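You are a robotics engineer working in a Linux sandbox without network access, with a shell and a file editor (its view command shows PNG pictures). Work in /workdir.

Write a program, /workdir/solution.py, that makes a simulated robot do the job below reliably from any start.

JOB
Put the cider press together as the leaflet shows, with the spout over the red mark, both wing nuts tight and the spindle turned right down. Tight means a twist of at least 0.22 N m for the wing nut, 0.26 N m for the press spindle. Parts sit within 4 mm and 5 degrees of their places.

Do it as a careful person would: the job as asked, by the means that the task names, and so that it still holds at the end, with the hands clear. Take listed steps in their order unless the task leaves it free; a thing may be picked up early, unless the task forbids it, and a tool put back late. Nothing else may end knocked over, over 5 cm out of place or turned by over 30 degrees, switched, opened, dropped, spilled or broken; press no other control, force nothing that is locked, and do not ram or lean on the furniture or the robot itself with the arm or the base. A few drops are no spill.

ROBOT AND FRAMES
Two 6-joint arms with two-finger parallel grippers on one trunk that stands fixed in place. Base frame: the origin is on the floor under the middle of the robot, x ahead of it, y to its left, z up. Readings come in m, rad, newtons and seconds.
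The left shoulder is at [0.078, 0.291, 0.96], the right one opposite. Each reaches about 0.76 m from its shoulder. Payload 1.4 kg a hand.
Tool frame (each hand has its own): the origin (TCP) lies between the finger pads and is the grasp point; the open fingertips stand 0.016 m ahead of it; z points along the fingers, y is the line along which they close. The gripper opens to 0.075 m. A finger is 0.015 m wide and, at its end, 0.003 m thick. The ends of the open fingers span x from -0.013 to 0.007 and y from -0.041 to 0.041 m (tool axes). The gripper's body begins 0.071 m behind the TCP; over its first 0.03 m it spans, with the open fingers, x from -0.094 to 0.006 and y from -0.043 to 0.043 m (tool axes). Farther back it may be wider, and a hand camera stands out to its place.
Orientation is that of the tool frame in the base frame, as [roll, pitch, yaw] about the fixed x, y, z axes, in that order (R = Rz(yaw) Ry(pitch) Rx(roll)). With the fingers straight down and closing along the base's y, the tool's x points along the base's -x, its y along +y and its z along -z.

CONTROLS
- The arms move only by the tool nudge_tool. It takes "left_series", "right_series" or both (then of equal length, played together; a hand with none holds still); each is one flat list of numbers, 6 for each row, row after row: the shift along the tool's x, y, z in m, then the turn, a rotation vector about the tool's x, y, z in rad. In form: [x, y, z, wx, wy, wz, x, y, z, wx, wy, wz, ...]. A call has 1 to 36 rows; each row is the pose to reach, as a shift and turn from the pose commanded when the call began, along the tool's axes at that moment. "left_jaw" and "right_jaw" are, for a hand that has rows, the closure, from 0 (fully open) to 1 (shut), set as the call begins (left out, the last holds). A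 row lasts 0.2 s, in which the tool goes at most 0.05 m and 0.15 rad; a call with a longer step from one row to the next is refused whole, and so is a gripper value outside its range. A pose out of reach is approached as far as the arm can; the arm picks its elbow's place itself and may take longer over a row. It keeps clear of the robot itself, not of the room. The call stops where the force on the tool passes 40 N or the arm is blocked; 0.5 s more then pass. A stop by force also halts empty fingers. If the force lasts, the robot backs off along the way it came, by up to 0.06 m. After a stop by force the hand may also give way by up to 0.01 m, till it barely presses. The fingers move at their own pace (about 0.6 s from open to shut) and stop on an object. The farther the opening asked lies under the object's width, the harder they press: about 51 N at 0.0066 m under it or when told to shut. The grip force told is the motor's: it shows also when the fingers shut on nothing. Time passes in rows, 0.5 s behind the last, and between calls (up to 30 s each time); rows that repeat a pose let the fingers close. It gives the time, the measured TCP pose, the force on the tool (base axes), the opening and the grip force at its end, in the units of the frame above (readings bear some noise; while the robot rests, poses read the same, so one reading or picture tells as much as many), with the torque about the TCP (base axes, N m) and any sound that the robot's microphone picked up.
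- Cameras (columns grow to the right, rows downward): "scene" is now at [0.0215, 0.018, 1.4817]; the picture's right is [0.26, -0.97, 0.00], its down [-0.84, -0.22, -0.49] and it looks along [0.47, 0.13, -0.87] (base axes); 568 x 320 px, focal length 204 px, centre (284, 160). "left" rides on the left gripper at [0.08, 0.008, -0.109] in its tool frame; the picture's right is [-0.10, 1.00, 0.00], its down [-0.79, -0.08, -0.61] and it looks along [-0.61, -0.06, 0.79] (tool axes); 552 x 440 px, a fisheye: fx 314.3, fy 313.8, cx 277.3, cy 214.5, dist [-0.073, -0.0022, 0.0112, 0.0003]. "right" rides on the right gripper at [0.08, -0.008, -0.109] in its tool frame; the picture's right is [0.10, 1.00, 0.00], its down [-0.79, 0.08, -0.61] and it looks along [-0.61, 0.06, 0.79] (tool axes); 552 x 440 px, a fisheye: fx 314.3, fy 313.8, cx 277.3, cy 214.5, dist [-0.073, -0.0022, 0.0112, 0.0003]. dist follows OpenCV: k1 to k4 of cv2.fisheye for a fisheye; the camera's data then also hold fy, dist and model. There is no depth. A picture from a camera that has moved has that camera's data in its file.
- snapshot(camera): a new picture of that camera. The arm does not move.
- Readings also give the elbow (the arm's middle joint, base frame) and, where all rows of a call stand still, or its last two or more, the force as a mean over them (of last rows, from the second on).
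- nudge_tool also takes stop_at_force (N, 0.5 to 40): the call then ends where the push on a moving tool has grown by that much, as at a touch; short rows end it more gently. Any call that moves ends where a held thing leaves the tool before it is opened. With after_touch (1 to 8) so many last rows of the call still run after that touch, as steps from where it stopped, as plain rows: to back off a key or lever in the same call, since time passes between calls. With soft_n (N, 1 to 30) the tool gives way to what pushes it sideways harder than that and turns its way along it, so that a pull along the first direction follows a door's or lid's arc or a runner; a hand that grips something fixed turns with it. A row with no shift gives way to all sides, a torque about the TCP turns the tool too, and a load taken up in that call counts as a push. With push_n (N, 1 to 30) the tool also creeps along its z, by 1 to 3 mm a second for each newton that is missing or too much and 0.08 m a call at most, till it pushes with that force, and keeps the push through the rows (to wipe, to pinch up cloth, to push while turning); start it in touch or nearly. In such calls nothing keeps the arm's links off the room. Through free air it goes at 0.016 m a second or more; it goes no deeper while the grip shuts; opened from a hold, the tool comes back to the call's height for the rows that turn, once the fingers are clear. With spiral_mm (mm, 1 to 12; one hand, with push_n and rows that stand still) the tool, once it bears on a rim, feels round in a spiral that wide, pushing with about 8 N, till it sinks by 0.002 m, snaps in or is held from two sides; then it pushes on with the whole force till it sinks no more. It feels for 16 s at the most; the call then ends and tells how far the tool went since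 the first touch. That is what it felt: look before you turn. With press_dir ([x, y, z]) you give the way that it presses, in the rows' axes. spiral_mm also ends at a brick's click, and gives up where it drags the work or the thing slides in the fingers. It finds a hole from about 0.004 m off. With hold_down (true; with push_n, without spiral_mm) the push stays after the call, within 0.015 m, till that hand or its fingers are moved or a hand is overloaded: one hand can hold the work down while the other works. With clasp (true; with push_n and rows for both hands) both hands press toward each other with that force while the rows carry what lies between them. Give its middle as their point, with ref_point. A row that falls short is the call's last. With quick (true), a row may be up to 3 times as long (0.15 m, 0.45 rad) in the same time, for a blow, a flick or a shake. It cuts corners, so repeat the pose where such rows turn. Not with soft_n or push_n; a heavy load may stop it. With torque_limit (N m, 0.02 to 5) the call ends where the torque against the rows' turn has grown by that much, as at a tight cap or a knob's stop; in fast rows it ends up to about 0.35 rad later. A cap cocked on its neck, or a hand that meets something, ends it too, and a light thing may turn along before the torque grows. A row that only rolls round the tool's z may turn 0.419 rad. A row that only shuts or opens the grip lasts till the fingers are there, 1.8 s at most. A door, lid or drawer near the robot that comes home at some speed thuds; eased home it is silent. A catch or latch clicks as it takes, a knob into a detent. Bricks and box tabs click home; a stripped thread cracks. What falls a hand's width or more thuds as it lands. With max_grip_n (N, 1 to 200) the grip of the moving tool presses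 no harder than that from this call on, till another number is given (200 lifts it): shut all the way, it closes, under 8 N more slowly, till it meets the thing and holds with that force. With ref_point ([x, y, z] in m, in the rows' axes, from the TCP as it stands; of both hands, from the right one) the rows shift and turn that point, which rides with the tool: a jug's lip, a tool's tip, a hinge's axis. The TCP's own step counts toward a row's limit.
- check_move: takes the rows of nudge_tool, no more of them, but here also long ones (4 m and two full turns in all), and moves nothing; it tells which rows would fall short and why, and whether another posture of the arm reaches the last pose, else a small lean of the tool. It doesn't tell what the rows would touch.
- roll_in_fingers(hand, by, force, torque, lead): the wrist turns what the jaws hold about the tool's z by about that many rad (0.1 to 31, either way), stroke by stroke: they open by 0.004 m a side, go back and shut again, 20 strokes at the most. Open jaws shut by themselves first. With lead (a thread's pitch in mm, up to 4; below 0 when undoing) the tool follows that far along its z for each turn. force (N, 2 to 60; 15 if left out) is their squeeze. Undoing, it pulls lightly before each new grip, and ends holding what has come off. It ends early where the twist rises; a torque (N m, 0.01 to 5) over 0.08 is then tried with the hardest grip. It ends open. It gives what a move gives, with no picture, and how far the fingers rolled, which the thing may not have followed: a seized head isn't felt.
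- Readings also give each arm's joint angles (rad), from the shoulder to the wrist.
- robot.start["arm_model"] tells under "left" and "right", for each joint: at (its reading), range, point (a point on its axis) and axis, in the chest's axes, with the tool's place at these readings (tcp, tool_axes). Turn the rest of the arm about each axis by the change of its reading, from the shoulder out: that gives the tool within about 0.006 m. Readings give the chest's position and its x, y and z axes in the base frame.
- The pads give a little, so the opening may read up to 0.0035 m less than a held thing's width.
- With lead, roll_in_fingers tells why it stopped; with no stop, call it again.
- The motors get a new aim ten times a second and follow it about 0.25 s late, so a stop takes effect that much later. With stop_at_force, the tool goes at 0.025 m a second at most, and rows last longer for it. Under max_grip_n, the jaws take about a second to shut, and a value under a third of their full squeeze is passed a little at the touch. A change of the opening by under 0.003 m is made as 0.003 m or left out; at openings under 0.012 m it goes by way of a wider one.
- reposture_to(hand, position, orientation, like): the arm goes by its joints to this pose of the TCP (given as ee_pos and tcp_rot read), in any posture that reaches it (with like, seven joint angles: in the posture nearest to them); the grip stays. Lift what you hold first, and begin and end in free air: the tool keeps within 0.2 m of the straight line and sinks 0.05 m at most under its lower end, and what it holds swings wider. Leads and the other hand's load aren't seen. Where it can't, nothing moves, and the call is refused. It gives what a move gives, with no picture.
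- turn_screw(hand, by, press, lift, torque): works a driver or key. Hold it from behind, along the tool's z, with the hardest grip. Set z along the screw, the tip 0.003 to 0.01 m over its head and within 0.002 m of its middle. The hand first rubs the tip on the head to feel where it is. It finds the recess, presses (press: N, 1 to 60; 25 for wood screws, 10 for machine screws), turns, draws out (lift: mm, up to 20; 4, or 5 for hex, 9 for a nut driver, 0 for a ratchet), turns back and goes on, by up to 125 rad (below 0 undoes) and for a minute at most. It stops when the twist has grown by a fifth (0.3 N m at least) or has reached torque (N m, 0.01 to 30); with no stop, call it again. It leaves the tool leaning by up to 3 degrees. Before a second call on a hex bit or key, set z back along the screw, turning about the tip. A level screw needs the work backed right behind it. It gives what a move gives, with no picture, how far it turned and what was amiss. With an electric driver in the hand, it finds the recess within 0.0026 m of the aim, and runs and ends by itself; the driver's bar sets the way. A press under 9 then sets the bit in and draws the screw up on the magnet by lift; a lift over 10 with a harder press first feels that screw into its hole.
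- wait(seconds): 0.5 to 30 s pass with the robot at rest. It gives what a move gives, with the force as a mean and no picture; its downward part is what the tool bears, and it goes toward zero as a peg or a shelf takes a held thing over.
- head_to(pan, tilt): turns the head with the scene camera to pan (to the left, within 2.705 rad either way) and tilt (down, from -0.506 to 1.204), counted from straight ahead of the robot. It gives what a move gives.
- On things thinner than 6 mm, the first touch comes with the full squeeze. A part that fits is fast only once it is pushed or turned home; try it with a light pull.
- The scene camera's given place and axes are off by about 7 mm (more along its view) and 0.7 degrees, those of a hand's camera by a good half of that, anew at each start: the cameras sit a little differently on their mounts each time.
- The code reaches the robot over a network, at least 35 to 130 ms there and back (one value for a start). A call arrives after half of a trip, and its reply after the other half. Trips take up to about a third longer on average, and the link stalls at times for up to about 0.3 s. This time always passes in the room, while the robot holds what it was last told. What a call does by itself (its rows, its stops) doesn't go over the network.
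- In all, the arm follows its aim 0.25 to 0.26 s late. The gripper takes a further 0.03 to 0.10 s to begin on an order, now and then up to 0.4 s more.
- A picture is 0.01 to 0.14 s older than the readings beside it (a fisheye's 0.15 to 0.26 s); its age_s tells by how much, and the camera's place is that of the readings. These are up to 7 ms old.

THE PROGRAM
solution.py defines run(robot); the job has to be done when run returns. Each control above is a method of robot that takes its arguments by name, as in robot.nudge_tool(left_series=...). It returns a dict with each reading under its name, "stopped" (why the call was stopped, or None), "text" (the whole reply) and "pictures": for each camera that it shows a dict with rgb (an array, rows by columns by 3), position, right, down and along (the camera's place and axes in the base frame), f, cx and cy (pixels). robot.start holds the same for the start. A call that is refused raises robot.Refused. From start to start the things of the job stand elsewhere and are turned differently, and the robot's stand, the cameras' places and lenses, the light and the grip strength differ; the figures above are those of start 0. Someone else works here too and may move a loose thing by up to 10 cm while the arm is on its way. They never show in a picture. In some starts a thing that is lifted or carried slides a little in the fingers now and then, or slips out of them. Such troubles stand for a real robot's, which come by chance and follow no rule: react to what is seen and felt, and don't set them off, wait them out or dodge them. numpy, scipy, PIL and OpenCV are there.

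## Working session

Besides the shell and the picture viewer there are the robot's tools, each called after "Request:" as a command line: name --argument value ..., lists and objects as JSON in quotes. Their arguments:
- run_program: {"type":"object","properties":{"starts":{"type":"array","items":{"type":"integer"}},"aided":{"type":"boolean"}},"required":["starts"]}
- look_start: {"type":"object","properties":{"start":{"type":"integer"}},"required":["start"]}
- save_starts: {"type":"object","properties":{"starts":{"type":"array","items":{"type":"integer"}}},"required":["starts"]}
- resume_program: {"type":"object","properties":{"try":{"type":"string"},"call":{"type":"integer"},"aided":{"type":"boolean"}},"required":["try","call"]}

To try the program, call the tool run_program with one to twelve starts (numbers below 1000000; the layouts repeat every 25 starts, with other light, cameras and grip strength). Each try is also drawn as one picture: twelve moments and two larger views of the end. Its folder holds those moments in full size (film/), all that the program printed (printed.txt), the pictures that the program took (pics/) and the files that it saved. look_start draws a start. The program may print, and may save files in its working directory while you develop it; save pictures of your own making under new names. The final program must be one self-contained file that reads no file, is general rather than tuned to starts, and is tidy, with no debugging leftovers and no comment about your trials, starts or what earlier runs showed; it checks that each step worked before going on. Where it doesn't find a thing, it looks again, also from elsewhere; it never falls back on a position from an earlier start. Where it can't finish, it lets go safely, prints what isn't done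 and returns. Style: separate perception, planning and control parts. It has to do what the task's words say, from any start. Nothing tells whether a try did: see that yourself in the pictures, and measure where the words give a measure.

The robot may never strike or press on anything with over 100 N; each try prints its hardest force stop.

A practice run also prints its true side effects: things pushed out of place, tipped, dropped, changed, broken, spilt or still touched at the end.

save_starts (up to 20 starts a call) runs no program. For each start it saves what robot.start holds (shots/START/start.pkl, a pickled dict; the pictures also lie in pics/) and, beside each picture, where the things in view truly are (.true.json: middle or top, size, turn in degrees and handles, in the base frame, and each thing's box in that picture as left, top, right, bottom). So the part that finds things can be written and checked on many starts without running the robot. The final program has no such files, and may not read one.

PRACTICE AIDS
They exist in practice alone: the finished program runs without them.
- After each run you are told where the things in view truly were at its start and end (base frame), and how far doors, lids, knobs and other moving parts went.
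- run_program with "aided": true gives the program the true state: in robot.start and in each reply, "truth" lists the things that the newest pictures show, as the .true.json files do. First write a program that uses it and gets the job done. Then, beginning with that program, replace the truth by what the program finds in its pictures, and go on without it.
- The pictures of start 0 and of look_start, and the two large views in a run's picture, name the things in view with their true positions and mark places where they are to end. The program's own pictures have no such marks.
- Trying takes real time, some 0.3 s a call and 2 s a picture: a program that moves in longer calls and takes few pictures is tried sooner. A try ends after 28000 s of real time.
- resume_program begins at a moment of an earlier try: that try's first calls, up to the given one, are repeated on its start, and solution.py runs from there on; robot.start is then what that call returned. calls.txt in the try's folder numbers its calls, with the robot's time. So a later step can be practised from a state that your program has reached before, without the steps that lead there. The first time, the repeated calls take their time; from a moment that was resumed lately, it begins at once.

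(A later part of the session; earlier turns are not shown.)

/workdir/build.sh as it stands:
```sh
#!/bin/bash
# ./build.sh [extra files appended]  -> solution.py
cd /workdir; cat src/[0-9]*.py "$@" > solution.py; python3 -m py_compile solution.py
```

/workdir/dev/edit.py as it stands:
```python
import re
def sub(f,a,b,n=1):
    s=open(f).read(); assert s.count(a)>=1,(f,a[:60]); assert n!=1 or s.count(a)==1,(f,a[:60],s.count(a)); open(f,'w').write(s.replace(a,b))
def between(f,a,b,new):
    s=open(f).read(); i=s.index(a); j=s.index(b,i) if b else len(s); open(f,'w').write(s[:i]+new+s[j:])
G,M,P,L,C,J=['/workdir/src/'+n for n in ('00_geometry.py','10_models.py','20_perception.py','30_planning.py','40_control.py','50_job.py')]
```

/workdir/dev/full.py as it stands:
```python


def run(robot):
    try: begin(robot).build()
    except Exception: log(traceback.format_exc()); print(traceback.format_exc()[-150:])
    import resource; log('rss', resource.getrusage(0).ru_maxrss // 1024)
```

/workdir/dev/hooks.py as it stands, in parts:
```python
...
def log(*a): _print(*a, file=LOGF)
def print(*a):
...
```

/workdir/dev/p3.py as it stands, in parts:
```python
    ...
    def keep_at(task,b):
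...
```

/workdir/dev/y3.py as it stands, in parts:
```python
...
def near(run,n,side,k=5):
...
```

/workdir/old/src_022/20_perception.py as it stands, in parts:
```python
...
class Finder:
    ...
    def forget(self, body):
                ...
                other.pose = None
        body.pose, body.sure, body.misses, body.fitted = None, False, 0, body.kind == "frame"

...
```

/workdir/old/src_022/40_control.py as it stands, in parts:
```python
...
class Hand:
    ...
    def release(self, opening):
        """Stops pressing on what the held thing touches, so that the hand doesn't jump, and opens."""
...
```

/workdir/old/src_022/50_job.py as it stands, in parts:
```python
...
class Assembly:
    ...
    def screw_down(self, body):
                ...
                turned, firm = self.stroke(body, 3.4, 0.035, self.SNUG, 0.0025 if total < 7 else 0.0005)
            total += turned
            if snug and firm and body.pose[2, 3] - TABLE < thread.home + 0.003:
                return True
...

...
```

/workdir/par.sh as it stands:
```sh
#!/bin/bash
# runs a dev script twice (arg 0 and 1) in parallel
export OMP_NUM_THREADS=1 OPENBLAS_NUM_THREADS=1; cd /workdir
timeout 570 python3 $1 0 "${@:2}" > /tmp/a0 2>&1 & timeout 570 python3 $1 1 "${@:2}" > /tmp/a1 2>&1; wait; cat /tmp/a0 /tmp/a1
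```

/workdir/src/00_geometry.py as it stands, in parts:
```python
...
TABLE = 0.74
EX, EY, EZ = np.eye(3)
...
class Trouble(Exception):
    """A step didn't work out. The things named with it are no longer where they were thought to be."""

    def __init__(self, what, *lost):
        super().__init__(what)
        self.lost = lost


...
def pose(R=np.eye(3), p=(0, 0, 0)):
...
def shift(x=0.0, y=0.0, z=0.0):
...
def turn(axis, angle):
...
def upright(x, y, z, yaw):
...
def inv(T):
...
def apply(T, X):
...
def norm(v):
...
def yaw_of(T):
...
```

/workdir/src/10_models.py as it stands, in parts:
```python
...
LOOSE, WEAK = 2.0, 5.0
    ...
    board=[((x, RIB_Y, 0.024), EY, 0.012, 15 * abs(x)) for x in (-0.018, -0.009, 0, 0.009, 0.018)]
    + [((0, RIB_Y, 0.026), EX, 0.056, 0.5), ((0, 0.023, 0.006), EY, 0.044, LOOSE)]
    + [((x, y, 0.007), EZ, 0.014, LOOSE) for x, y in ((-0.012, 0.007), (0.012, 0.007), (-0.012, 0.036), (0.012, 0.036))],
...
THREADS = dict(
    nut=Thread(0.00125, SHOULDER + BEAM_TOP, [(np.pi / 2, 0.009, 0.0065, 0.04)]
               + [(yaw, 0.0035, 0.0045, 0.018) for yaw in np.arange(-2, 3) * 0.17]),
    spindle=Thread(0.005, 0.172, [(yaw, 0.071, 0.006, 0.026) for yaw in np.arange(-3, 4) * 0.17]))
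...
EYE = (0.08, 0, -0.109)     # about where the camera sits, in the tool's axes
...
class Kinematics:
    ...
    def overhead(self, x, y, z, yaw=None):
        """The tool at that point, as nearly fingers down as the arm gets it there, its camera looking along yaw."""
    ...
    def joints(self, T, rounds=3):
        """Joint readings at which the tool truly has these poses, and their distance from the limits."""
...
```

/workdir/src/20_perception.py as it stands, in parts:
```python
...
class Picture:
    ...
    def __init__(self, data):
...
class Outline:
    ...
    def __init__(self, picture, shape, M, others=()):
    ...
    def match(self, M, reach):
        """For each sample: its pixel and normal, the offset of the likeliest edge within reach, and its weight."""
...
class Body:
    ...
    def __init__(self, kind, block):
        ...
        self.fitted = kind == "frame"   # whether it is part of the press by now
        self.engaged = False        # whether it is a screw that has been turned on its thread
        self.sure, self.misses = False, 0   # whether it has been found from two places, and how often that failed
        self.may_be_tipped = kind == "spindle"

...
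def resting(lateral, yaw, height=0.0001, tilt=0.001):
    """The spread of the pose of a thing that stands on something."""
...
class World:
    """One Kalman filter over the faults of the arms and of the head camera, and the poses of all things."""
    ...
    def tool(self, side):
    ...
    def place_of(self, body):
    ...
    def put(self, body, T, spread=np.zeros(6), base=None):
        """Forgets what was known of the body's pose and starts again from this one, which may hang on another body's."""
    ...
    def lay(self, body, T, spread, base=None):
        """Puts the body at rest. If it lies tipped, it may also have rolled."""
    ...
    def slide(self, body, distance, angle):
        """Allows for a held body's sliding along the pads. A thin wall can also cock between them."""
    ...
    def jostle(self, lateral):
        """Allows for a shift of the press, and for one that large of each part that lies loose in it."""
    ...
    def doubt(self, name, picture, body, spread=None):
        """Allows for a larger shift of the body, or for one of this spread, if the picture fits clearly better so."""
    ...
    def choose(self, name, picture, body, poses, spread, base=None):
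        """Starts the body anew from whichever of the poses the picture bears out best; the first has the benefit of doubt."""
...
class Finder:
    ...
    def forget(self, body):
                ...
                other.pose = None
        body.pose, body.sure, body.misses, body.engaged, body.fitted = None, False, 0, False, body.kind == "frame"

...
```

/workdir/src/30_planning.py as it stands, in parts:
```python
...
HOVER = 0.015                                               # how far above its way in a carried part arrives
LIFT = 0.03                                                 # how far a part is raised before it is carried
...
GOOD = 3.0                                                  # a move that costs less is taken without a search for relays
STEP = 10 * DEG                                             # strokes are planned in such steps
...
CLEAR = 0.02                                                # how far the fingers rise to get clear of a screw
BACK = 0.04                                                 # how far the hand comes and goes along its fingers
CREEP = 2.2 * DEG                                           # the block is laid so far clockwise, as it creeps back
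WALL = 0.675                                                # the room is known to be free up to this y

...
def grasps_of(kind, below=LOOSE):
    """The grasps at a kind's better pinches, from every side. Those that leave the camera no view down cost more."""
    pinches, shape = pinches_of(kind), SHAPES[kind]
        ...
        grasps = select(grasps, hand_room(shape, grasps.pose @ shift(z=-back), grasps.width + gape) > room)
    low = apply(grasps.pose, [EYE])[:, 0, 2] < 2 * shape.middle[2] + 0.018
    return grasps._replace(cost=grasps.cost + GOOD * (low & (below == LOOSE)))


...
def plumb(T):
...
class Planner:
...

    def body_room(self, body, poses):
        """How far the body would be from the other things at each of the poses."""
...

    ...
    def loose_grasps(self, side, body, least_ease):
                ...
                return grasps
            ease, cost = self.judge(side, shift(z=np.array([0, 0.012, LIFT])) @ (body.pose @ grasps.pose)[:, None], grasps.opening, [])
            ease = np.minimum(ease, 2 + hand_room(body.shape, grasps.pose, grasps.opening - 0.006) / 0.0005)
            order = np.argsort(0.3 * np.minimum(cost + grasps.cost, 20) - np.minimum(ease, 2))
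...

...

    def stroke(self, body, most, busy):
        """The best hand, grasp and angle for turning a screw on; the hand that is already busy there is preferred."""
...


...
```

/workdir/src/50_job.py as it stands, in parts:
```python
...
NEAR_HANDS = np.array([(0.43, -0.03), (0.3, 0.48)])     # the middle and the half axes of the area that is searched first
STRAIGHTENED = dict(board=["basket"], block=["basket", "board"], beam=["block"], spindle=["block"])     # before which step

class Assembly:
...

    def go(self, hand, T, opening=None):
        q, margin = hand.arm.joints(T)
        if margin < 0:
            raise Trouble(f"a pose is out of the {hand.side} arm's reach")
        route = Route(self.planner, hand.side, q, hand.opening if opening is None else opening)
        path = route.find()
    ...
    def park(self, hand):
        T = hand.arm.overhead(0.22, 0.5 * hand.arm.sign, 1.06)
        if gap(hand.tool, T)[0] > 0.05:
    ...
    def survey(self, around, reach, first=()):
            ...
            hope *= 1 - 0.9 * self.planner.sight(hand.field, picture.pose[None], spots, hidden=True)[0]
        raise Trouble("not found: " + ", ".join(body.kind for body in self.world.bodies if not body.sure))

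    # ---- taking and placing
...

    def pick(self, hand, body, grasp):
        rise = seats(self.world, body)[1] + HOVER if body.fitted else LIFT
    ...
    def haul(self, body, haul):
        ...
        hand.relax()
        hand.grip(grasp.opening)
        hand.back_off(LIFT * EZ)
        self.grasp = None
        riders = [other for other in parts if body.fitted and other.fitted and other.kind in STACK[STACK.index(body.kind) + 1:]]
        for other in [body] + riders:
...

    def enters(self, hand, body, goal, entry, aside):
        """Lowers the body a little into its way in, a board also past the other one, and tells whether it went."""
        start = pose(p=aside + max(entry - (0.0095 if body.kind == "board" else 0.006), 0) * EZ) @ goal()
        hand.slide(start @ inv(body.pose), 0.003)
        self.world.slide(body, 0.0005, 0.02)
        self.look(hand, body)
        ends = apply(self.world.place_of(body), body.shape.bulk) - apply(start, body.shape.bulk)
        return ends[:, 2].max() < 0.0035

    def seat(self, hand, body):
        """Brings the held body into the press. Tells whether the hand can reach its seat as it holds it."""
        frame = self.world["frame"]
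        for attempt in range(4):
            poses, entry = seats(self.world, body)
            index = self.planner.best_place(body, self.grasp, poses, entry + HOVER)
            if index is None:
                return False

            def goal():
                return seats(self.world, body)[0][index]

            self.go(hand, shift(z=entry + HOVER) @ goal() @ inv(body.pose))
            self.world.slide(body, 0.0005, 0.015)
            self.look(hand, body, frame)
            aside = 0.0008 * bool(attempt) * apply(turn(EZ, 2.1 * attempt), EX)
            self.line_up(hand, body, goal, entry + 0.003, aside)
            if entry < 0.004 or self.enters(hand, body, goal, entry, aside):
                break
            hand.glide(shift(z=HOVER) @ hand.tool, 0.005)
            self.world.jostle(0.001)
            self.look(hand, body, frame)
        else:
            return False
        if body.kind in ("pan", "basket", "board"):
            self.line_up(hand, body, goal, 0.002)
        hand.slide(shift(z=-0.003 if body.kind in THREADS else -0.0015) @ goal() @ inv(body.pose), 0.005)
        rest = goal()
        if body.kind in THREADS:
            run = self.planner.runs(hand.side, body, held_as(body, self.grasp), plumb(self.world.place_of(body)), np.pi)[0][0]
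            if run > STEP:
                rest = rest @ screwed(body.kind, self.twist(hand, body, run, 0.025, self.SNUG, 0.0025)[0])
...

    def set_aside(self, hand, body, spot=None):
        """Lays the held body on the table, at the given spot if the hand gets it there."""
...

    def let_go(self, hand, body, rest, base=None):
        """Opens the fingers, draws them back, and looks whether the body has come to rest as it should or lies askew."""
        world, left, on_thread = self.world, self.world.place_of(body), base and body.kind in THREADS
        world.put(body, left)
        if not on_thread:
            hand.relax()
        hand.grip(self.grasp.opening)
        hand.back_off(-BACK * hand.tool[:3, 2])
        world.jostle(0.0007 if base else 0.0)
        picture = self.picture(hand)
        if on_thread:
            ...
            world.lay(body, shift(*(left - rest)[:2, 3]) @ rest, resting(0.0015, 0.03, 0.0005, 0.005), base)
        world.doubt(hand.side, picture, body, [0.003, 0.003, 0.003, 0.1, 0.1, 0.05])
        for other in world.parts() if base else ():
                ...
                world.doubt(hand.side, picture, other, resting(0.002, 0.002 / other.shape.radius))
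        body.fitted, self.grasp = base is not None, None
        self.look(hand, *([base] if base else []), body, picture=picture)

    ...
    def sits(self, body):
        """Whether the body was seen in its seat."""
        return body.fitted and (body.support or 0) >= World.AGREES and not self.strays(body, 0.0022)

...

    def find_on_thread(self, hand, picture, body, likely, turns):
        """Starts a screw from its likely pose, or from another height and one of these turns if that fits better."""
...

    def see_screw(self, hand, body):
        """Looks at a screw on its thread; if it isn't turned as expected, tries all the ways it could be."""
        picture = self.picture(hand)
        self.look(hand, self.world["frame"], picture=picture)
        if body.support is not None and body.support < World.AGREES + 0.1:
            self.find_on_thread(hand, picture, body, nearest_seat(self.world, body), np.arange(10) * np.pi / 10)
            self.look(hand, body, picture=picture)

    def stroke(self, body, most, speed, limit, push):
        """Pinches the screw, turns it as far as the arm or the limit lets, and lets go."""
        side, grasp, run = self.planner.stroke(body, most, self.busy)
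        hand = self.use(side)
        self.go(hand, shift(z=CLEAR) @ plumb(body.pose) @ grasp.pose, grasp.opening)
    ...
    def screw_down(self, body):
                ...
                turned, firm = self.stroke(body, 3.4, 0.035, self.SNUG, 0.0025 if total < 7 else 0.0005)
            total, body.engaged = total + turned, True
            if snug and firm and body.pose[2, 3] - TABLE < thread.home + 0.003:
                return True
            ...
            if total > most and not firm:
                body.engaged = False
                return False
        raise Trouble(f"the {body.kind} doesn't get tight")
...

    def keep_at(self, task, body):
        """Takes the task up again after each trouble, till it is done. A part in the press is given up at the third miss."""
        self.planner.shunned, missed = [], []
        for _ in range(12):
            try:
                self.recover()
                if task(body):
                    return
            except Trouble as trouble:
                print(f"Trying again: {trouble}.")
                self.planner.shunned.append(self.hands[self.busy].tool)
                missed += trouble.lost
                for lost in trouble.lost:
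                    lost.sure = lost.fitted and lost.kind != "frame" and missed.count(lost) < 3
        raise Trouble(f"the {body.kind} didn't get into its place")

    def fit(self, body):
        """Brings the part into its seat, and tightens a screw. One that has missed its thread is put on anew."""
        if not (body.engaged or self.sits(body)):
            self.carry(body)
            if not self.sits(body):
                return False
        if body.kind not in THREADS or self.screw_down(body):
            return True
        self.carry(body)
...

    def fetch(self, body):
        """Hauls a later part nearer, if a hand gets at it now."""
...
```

```bash
cd /workdir && python - <<'E'
import glob,re
n=0
for f in sorted(glob.glob('runs/02[127]_*/log.txt')):
    L=[re.sub(r'\s+',' ',l) for l in open(f).read().split('\n') if re.match(r'> (transfer|let_go|keep_at|haul|nudge)|PRINT',l)]
    for a,b in zip(L,L[1:]):
        m=re.match(r'> let_go (\w+) \[ ?(\S+) (\S+) (\S+) ?\]',a)
        if m and float(m.group(4))>20 and not b.startswith(('> keep_at',)) and not (m.group(1) in('nut','spindle') and not b.startswith(('> transfer','PRINT'))):
            if b.startswith('> transfer '+m.group(1)) or b.startswith('PRINT'): print(f[5:17],a[9:],'=>',b[2:50])
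    for a in L:
        if a.startswith('> nudge'): print(f[5:17],a)
E
grep -h PRINT runs/02[127]_*/log.txt | sed 's/PRINT //' | cut -c1-70 | sort | uniq -c | sort -rn | head -30
```

```text
021_start100 board [ -2.9 -0.7 102.4] yaw -2 tilt 0.1 TRUE [ -3 0 102] yaw -2 tilt 0  => transfer board l w12 lean 22 final True 
021_start100 board [ -3. 0.5 102.4] yaw -1 tilt 0.1 TRUE [ -3 1 102] yaw -1 tilt 0  => transfer board r w56 lean 15 final True 
021_start100 nut [101.5 -0.4 206.4] yaw 102 tilt 0.2 TRUE [102 0 207] yaw -78 tilt 0  => transfer nut r w40 lean 30 final True 
021_start100 spindle [ 0.3 0.5 195.1] yaw -93 tilt 0.4 TRUE [ 0 0 195] yaw 88 tilt 0  => INT The press is put together, and both nuts and
021_start101 board [ -0.5 -1.7 102.3] yaw 1 tilt 0.0 TRUE [ 0 -2 102] yaw 1 tilt 0  => transfer board l w12 lean 0 final True 
021_start101 nut [102.6 -1. 207.1] yaw -165 tilt 0.3 TRUE [102 -1 207] yaw 15 tilt 0  => transfer nut r w40 lean 7 final False (4s)
021_start101 spindle [ -0.6 -0.3 196.2] yaw -138 tilt 0.5 TRUE [ 0 0 195] yaw 43 tilt 0  => INT The press is put together, and both nuts and
021_start104 board [ 0.8 -0.3 102.2] yaw -1 tilt 0.1 TRUE [ 1 0 102] yaw -0 tilt 0  => transfer board l w12 lean 8 final True 
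021_start104 nut [102.4 -0.4 206.7] yaw 61 tilt 0.1 TRUE [102 0 207] yaw 61 tilt 0  => transfer nut l w40 lean 38 final True 
021_start104 spindle [ 0.5 -0.2 194.9] yaw 9 tilt 0.3 TRUE [ 0 -1 194] yaw -170 tilt 0  => INT The press is put together, and both nuts and
021_start106 board [ -1.8 -0.5 102.2] yaw 180 tilt 0.1 TRUE [ -1 -1 102] yaw -180 tilt 0  => transfer board r w12 lean 38 final True 
021_start106 pad [ 4.3 -0.6 149.9] yaw -45 tilt 0.1 TRUE [ 5 0 150] yaw 57 tilt 0  => transfer pad l w30 lean 0 final True 
021_start106 nut [-101.8 -1.3 206.5] yaw -160 tilt 0.1 TRUE [-102 -1 207] yaw 21 tilt 0  => transfer nut r w40 lean 15 final False (3s)
021_start106 spindle [ -1.3 -0.8 194.4] yaw -158 tilt 0.0 TRUE [ -1 -1 194] yaw 23 tilt 0  => INT The press is put together, and both nuts and
021_start107 board [ 0.7 -1.5 102.1] yaw 0 tilt 0.1 TRUE [ 0 -2 102] yaw 0 tilt 0  => transfer board r w12 lean 15 final False (3s)
021_start107 nut [102.6 0.1 207.2] yaw 105 tilt 0.2 TRUE [102 -1 207] yaw -75 tilt 0  => transfer nut r w40 lean 0 final False (3s)
021_start107 spindle [ -1. 1.4 196.5] yaw -169 tilt 0.4 TRUE [ -1 -1 195] yaw -173 tilt 0  => INT The press is put together, and both nuts and
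021_start108 board [ -1.4 -1.7 102.5] yaw -0 tilt 0.2 TRUE [ -1 -2 102] yaw -0 tilt 0  => transfer board l w12 lean 0 final True 
021_start108 nut [102.2 -0.3 207.3] yaw 36 tilt 0.2 TRUE [102 0 207] yaw 36 tilt 0  => transfer nut l w40 lean 45 final True 
021_start108 spindle [ 1.2 0.9 194.8] yaw -163 tilt 0.3 TRUE [ 1 0 194] yaw -161 tilt 0  => INT The press is put together, and both nuts and
021_start112 board [ -0.5 0.6 102.4] yaw -1 tilt 0.1 TRUE [ 0 1 102] yaw -1 tilt 0  => transfer board l w12 lean 0 final True 
021_start112 nut [102.2 1.3 207.2] yaw -175 tilt 0.1 TRUE [102 0 207] yaw 5 tilt 0  => transfer nut r w40 lean 7 final False (3s)
021_start112 nut [-107.1 -0.6 205.8] yaw 94 tilt 0.3 TRUE [-102 -1 200] yaw 92 tilt 0  => transfer nut l w18 lean 15 final True 
021_start114 board [ -0.1 0.2 102.3] yaw -180 tilt 0.2 TRUE [ -1 0 102] yaw -179 tilt 0  => transfer board l w12 lean 0 final False (4s)
021_start114 board [ -2.5 -1.9 106.3] yaw 0 tilt 2.2 TRUE [ -1 0 102] yaw -180 tilt 0  => transfer board l w12 lean 6 final True 
021_start114 pad [ -3.8 -1.1 150.4] yaw 135 tilt 0.3 TRUE [ -4 -1 150] yaw -132 tilt 0  => transfer pad l w30 lean 0 final True (2s)
021_start114 nut [-103.5 0.1 206.6] yaw -69 tilt 0.2 TRUE [-102 -1 207] yaw -69 tilt 0  => transfer nut l w40 lean 23 final True 
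021_start114 spindle [ -1.7 -0.3 194.5] yaw 83 tilt 0.4 TRUE [ -1 0 194] yaw -96 tilt 0  => INT The press is put together, and both nuts and
021_start116 board [ 0.4 -0.7 101.9] yaw 180 tilt 0.2 TRUE [ 2 -1 102] yaw 179 tilt 0  => transfer board l w12 lean 7 final True 
021_start116 nut [102. 0.4 207.2] yaw -169 tilt 0.1 TRUE [102 1 207] yaw -169 tilt 0  => transfer nut r w40 lean 0 final False (3s)
021_start116 spindle [ 1. -0.5 194.8] yaw -149 tilt 0.3 TRUE [ 1 -1 195] yaw -147 tilt 0  => INT The press is put together, and both nuts and
021_start120 board [ 1.7 1.4 102.4] yaw -180 tilt 0.2 TRUE [ 1 1 102] yaw 180 tilt 0  => transfer board l w12 lean 23 final True 
021_start120 nut [102.2 -0.2 206.9] yaw -125 tilt 0.1 TRUE [102 0 207] yaw -125 tilt 0  => transfer nut l w40 lean 15 final True 
021_start120 spindle [ -0.3 0.1 195.1] yaw -165 tilt 0.4 TRUE [ 0 0 194] yaw -163 tilt 0  => INT The press is put together, and both nuts and
022_start102 board [ -1.1 1.6 102.1] yaw -179 tilt 0.2 TRUE [ -2 2 102] yaw -0 tilt 0  => transfer board l w12 lean 23 final True 
022_start102 block [ -0.3 1.8 134.2] yaw 177 tilt 0.1 TRUE [ -1 2 134] yaw 176 tilt 0  => transfer block l w44 lean 15 final True 
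022_start102 block [ -0.2 2. 134.2] yaw 179 tilt 0.1 TRUE [ -1 2 134] yaw 178 tilt 0  => transfer block l w44 lean 15 final True 
022_start103 board [ -0.9 3. 102.4] yaw -180 tilt 0.1 TRUE [ -1 3 102] yaw 180 tilt 0  => transfer board l w12 lean 0 final True 
022_start103 block [ 1.8 -1.4 134.5] yaw -2 tilt 0.2 TRUE [ 1 -1 134] yaw -2 tilt 0  => transfer block l w44 lean 8 final True 
022_start103 spindle [ 0.1 -0.1 196.7] yaw 49 tilt 0.1 TRUE [ 0 -1 195] yaw 35 tilt 0  => INT Trying again: a pose is out of the left arm'
022_start105 nut [-103.1 -0.1 208.3] yaw -81 tilt 0.6 TRUE [-102 1 207] yaw -81 tilt 0  => transfer nut l w40 lean 15 final True 
022_start105 nut [102.1 -0.6 207.6] yaw -5 tilt 0.5 TRUE [102 0 207] yaw 177 tilt 0  => transfer nut l w18 lean 22 final True 
022_start105 spindle [ -2.6 -4.9 201. ] yaw -35 tilt 9.6 TRUE [ 2 1 199] yaw -19 tilt 0  => transfer spindle l w26 lean 24 final True 
022_start109 block [ -0.4 2.8 134.3] yaw 178 tilt 0.2 TRUE [ -1 2 134] yaw -2 tilt 0  => transfer block l w44 lean 0 final True 
022_start119 beam [ 1.9 -0.4 182.4] yaw 180 tilt 0.1 TRUE [ 1 0 182] yaw -180 tilt 0  => transfer beam l w32 lean 15 final True 
027_start127 block [ 1.3 2.2 134.3] yaw 175 tilt 0.1 TRUE [ 1 2 134] yaw 175 tilt 0  => transfer block l w44 lean 15 final True 
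027_start143 board [ 0.2 1.8 104.6] yaw 179 tilt 4.0 TRUE [ 2 0 102] yaw 0 tilt 0  => transfer board r w12 lean 22 final True 
027_start144 board [ -3.3 1.2 102.5] yaw 179 tilt 0.1 TRUE [ -4 -1 102] yaw 179 tilt 0  => transfer board l w12 lean 0 final True 
     30 Trying again: not found: nut.
     24 Trying again: no hand gets at the spindle.
     23 The press is put together, and both nuts and the spindle are tight.
     19 Trying again: not found: board.
     14 Trying again: the spindle isn't where it should be.
     13 Trying again: the nut isn't where it should be.
     10 Trying again: the board isn't where it should be.
      7 Trying again: not found: spindle.
      6 Trying again: a pose is out of the right arm's reach.
      4 Trying again: the spindle calls for another grasp.
      4 Trying again: the left hand met something.
      3 Trying again: the pad slipped out of the fingers.
      3 Trying again: a pose is out of the left arm's reach.
      3 Giving up: the spindle didn't get into its place. Not done: spindle.
      3 Giving up: the nut didn't get into its place. Not done: nut, spindle.
      2 Trying again: the pan isn't where it should be.
      2 Trying again: the block slipped out of the fingers.
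      2 Trying again: the block isn't where it should be.
      2 Trying again: the beam slipped out of the fingers.
      2 Trying again: the basket isn't where it should be.
      1 Trying again: the right hand met something.
      1 Trying again: the pan slipped out of the fingers.
      1 Trying again: the left arm was stopped on its way: the arm fell short.
      1 Trying again: the frame isn't where it should be.
      1 Trying again: the board slipped out of the fingers.
      1 Trying again: the basket slipped out of the fingers.
      1 Giving up: the board didn't get into its place. Not done: board, board
      1 Giving up: the board didn't get into its place. Not done: board, block
```

```bash
cd /workdir && cp -r src old/src_027 && python - <<'E'
exec(open('dev/edit.py').read())
# --- jaw changes only in the clear
sub(J,'''    def go(self, hand, T, opening=None):
        q, margin''','''    def go(self, hand, T, opening=None):
        """Takes a free way to the pose. Fingers that are still beside a thing get clear before they open or close."""
        if opening is not None and self.planner.hemmed(hand.side, opening):
            self.go(hand, hand.arm.overhead(*hand.tool[:2, 3], HIGH))
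        q, margin''')
sub(J,"0.5 * hand.arm.sign, 1.06)","0.5 * hand.arm.sign, HIGH)")
sub(L,'''WALL = 0.675 ''','''HIGH = 1.06                                                 # at this height the hand is above everything
WALL = 0.675 ''')
sub(L,'''    def body_room(self, body, poses):''','''    def hemmed(self, side, opening):
        """Whether the fingers would meet something if they went to that opening where they are."""
        room = self.clearance(side, np.tile(self.world.joints[side], (8, 1)), np.linspace(self.world.openings[side], opening, 8))
        return room.min() < min(room[0] - 0.0005, 0.001)

    def body_room(self, body, poses):''')
sub(M,"EX, 0.056, 0.5)","EX, 0.056, 1.0)")
# --- low camera
sub(L,'''Those that leave the camera no view down cost more."""''','''For fitting it, the camera has to look down on it."""''')
sub(L,'''    low = apply(grasps.pose, [EYE])[:, 0, 2] < 2 * shape.middle[2] + 0.018
    return grasps._replace(cost=grasps.cost + GOOD * (low & (below == LOOSE)))
''','''    return select(grasps, (apply(grasps.pose, [EYE])[:, 0, 2] > 2 * shape.middle[2] + 0.018) | (below > LOOSE))
''')
sub(L,'''            ease, cost = self.judge(side, shift(z=np.array([0, 0.012, LIFT])) @ (body.pose @ grasps.pose)[:, None], grasps.opening, [])
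''','''            descent = shift(z=np.linspace(0, LIFT, 5)) @ (body.pose @ grasps.pose)[:, None]
            ease, cost = self.judge(side, descent, grasps.opening, [])
''')
# --- seating
between(J,'    def enters(self','    def set_aside(','''    def enters(self, hand, body, goal, entry, aside):
        """Lowers the body a little into its way in, a board also past the other one, and tells whether it went."""
        depth, least = WAY_IN.get(body.kind, (0.006, 0.0025))
        mouth = pose(p=aside + entry * EZ) @ goal()
        hand.slide(shift(z=-depth) @ mouth @ inv(body.pose), 0.003)
        self.world.slide(body, 0.0005, 0.02)
        self.look(hand, body)
        return (apply(mouth, body.shape.bulk) - apply(self.world.place_of(body), body.shape.bulk))[:, 2].min() > least

    def centred(self, hand, body, goal, tolerance):
        """Shifts a nut that bears on its rod toward the axis, and tells whether a picture shows it that near."""
        for tries_left in (2, 1, 0):
            self.world.slide(body, 0.0003, 0.01)
            self.look(hand, body)
            miss = (self.world.place_of(body) - goal())[:3, 3] * [1, 1, 0]
            if norm(miss) < 0.0014 or norm(miss) > 0.006 or not tries_left:
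                return norm(miss) < tolerance
            hand.send([pose(p=-0.8 * miss) @ hand.aim] * 2)

    def start_screw(self, hand, body, goal):
        """Presses the screw on its thread, gives it a first turn and lets go, unless it is a nut that is off its rod."""
        hand.slide(shift(z=-0.003) @ goal() @ inv(body.pose), 0.005)
        if body.kind == "nut" and not self.centred(hand, body, goal, 0.002):
            return False
        run = self.planner.runs(hand.side, body, held_as(body, self.grasp), plumb(self.world.place_of(body)), np.pi)[0][0]
        turned = self.twist(hand, body, run, 0.025, self.SNUG, 0.0025)[0] if run > STEP else 0.0
        if body.kind == "nut" and not self.centred(hand, body, goal, 0.003):
            return False
        self.world.put(body, goal() @ screwed(body.kind, turned), resting(0.0006, 0.1, 0.0015, 0.005), self.world["frame"])
        body.fitted = True
        self.release(hand, -BACK * hand.tool[:3, 2])
        self.world.jostle(0.0007)
        return True

    def set_down(self, hand, body, goal):
        """Lowers the body the rest of the way into its seat, and lets go."""
        if body.kind in ("pan", "basket", "board"):
            self.line_up(hand, body, goal, 0.002)
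        hand.slide(shift(z=-0.0015) @ goal() @ inv(body.pose), 0.005)
        self.let_go(hand, body, goal(), self.world["frame"])
        return True

    def seat(self, hand, body):
        """Brings the held body into the press. Tells whether the hand gets it there as it holds it."""
        frame, finish = self.world["frame"], self.start_screw if body.kind in THREADS else self.set_down
        for attempt in range(4):
            poses, entry = seats(self.world, body)
            index = self.planner.best_place(body, self.grasp, poses, entry + HOVER)
            if index is None:
                break

            def goal():
                return seats(self.world, body)[0][index]

            self.go(hand, shift(z=entry + HOVER) @ goal() @ inv(body.pose))
            self.world.slide(body, 0.0005, 0.015)
            self.look(hand, body, frame)
            aside = 0.0008 * bool(attempt) * apply(turn(EZ, 2.1 * attempt), EX)
            self.line_up(hand, body, goal, entry + 0.003, aside)
            if (entry < 0.004 or self.enters(hand, body, goal, entry, aside)) and finish(hand, body, goal):
                return True
            hand.glide(shift(z=HOVER) @ hand.tool, 0.005)
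            self.world.jostle(0.001)
            self.look(hand, body, frame)
        return False

''')
between(J,'    def let_go(self','        world.doubt(hand.side, picture, body, [0.003','''    def let_go(self, hand, body, rest, base=None):
        """Lets go of the body, and looks whether it has come to rest as it should or lies askew."""
        world, left = self.world, self.world.place_of(body)
        world.put(body, left)
        hand.relax()
        self.release(hand, -BACK * hand.tool[:3, 2])
        world.jostle(0.0007 if base else 0.0)
        picture = self.picture(hand)
        world.lay(body, shift(*(left - rest)[:2, 3]) @ rest, resting(0.0015, 0.03, 0.0005, 0.005), base)
''')
sub(J,"        body.fitted, self.grasp = base is not None, None\n","        body.fitted = base is not None\n")
sub(J,'''    def pick(self, hand, body, grasp):''','''    def release(self, hand, *ways):
        """Opens the fingers as far as they were before the pinch, and draws them back by one of these shifts."""
        grasp, self.grasp = self.grasp, None
        hand.grip(grasp.opening)
        hand.back_off(*ways)

    def pick(self, hand, body, grasp):''')
sub(J,'''        hand.grip(grasp.opening)
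        hand.back_off(LIFT * EZ)
        self.grasp = None
''','''        self.release(hand, LIFT * EZ)
''')
sub(J,'''        hand.grip(grasp.opening)
        hand.back_off(CLEAR * EZ)
        self.grasp = None
''','''        self.release(hand, CLEAR * EZ)
''')
sub(J,'''            hand.grip(self.grasp.opening)
            hand.back_off(-BACK * hand.tool[:3, 2], LIFT * EZ)
        self.grasp = None
''','''            self.release(hand, -BACK * hand.tool[:3, 2], LIFT * EZ)
''')
between(J,'    def find_on_thread(','    def stroke(','''    def see_screw(self, hand, body):
        """Looks at a screw on its thread. If it isn't seen as expected, all its heights and turns are tried."""
        picture, frame = self.picture(hand), self.world["frame"]
        self.look(hand, frame, picture=picture)
        if body.support is not None and body.support < World.AGREES + 0.1:
            likely, home = nearest_seat(self.world, body), TABLE + THREADS[body.kind].home
            poses = [upright(*likely[:2, 3], z, yaw_of(likely) + angle)
                     for z in np.arange(likely[2, 3], home - 0.002, -0.003) for angle in np.arange(10) * np.pi / 10]
            self.world.choose(hand.side, picture, body, poses, resting(0.0006, 0.1, 0.0012, 0.005), frame)
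            self.look(hand, body, picture=picture)

''')
sub(J,"            total, body.engaged = total + turned, True\n","            total += turned\n")
sub(J,"                body.engaged = False\n","")
between(J,'    def fit(self','    def fetch(','''    def fit(self, body):
        """Tells whether the part is in its seat; a screw is first turned tight. If it isn't, it is carried one move on."""
        if body.fitted and (self.screw_down(body) if body.kind in THREADS else self.sits(body)):
            return True
        self.carry(body)
        return False

''')
sub(J,"return body.fitted and (body.support or 0) >= World.AGREES and not","return (body.support or 0) >= World.AGREES and not")
sub(J,"        for _ in range(12):\n            try:\n                self.recover()","        for _ in range(14):\n            try:\n                self.recover()")
sub(J,"                missed += trouble.lost\n","                missed += [lost for lost in trouble.lost if lost.fitted]\n")
sub(P,"        self.engaged = False        # whether it is a screw that has been turned on its thread\n","")
sub(P,"body.pose, body.sure, body.misses, body.engaged, body.fitted = None, False, 0, False, body.kind","body.pose, body.sure, body.misses, body.fitted = None, False, 0, body.kind")
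sub(J,'''STRAIGHTENED = ''','''WAY_IN = dict(board=(0.0095, 0.006), spindle=(0.006, 0.001))            # how far a part is tried in, and has to go in
STRAIGHTENED = ''')
E
grep -n "engaged\|find_on_thread" src/*.py dev/hooks.py dev/fake.py
```

```text
(no output)
```

```bash
cd /workdir && python - <<'E'
exec(open('dev/edit.py').read())
sub(G,'''    def __init__(self, what, *lost):
        super().__init__(what)
        self.lost = lost
''','''    def __init__(self, what, *lost, tries=1):
        super().__init__(what)
        self.lost, self.tries = lost, tries     # a grave trouble counts as several tries
''')
sub(J,'''for body in self.world.bodies if not body.sure))
''','''for body in self.world.bodies if not body.sure), tries=4)
''')
between(J,'    def keep_at(self','    def fit(self','''    def keep_at(self, task, body):
        """Takes the task up again after each trouble, till it is done. A part in the press is given up at the third miss."""
        self.planner.shunned, missed, tries = [], [], 0
        while tries < 15:
            try:
                self.recover()
                if task(body):
                    return
                tries += 1
            except Trouble as trouble:
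                print(f"Trying again: {trouble}.")
                tries += trouble.tries
                self.planner.shunned.append(self.hands[self.busy].tool)
                missed += [lost for lost in trouble.lost if lost.fitted]
                for lost in trouble.lost:
                    lost.sure = lost.fitted and lost.kind != "frame" and missed.count(lost) < 3
        raise Trouble(f"the {body.kind} didn't get into its place")

''')
E
./build.sh; cat dev/lib.py | head -20; (time ./par.sh dev/p3.py spindle) 2>&1 | cut -c1-170
```

```text
"""dev helpers: loads the production sources into this namespace"""
import glob,pickle,json,time,sys,os
for _f in sorted(glob.glob('/workdir/src/[0-9]*.py')): exec(compile(open(_f).read(),_f,'exec'))
exec(open('/workdir/dev/truth.py').read())
np.set_printoptions(precision=3,suppress=True,linewidth=170)
def overlay(pic,items,scale=2,crop=None):
    im=np.clip(255*(pic.rgb[:,:,::-1]/255.)**0.75,0,255).astype(np.uint8)
    im=cv2.resize(im,None,fx=scale,fy=scale,interpolation=cv2.INTER_CUBIC)
    for i,(shape,M) in enumerate(items):
        o=Outline(pic,shape,M,items[:i]+items[i+1:])
        if not len(o): continue
        px,n,off,w=o.match(M,1.5)
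        for p,ww in zip((px+0.5)*scale-0.5,w):
            u,v=int(round(p[0])),int(round(p[1]))
            im[max(v-1,0):v+1,max(u-1,0):u+1]=(0,255,0) if ww>0.3 else (255,0,255)
    if crop is not None: im=im[int(crop[1]*scale):int(crop[3]*scale),int(crop[0]*scale):int(crop[2]*scale)]
    return im
def sheet(ims,cols,name='a.png'):
    h=max(i.shape[0] for i in ims); w=max(i.shape[1] for i in ims)
    out=np.zeros((h*((len(ims)+cols-1)//cols),w*cols,3),np.uint8)
0 spi l22 2s sim 31s
2 early Hlspw14c6.2_5/28 |early Hlspw14c1.9^17/-20 |spi Hlspw14c0.8^13/-51 l32 21s sim 90s
4 spi l30 1s sim 30s
6 spi Hlspw26c0.9_8/-2 l22 7s sim 42s
8 spi l39 2s sim 31s
10 spi Hrspw14c0.9_15/-59 r6l39 8s sim 81s
12 spi r23l39 3s sim 56s
14 spi l22 2s sim 31s
16 spi r40l22 3s sim 57s
18 spi Hlspw9c2.7^18/16 l32 10s sim 48s
20 spi Hlspw9c2.4^14/-33 l39(9s) 12s sim 46s
22 spi Hlspw9c3.0^8/-26 Hlspw14c1.1^16/-49 l2l39(10s) 13s sim 92s
24 spi Hlspw14c0.9^2/60 l39 8s sim 50s
rss 268
1 spi Hrspw9c2.5_10/-13 l42 9s sim 53s
3 spi Hlspw9c2.8_2/16 l40 9s sim 43s
5 spi Hlspw14c1.4^15/-2 Hlspw14c0.9^2/-59 l24(11s) 13s sim 64s
7 spi Hrspw9c2.6^20/-54 l39 9s sim 56s
9 spi Hrspw14c1.0_13/-40 r6l39(8s) 11s sim 79s
11 early Hlspw9c3.0^10/-42 |spi Hlspw14c1.2^16/-31 l2l39 14s sim 92s
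13 spi r16 3s sim 27s
15 spi Hlspw14c1.2^10/-40 l26 9s sim 55s
17 spi r14l39 3s sim 58s
19 spi Hrspw9c3.0^15/68 l23 8s sim 57s
21 spi Hlspw9c2.8_12/38 l39 8s sim 46s
23 spi Hrspw9c2.5^16/3 l39 12s sim 55s
rss 240

real	1m49.703s
user	3m19.617s
sys	0m2.909s
```

```bash
cd /workdir && (time ./par.sh dev/p3.py s 0 1 2 3 4 5) 2>&1 | cut -c1-260
```

```text
0 pan l8|bas l22|boa l22|boa r15|blo r15|pad r15|bea l0|nut r15+19(11s)|nut r30+23(10s)|spi l22+17(8s) 49s sim 1071s
2 early Hlspw14c6.2_5/28 |pan l22|early Hlspw14c1.5^17/0 |bas l38|boa r45|boa r30r38|blo l15|pad l23|bea l38|nut l22+18|nut r30+23(10s)|spi Hlspw14c1.0^14/-65 l32+22(13s) 64s sim 1134s
4 pan l8|bas l38|boa l8|boa l8|blo l38|pad l38|bea l0|nut l15+13|nut l38+13|spi l30+21 33s sim 908s
rss 204
1 pan l22(10s)|bas l22|boa l0|boa l8|blo l0|pad l30|bea l8|nut r38+15|nut r8l15+13(9s)|spi Hrspw9c2.4_6/16 l42+22(14s) 54s sim 1016s
3 pan l15(10s)|bas l22|boa l8|boa r0l22|blo Hrblw44c0.9_13/14 l30|pad l22|bea l0|nut l15+14(16s)|nut l30+13|spi Hlspw9c2.8^8/41 l32+22(13s) 60s sim 1030s
5 pan l38|bas l30|boa r38|boa r30|blo l0|pad l15|bea l30|nut r22+17(9s)|nut l45+24(9s)|spi Hlspw14c1.2^16/19 Hlspw14c0.9^12/-62 l17+19(18s) 55s sim 1092s
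rss 206

real	2m49.651s
user	5m12.734s
sys	0m0.690s
```

```bash
cd /workdir && ./build.sh dev/hooks.py dev/full.py && python -c "import ast;ast.parse(open('solution.py').read())"
```

```text
(no output)
```

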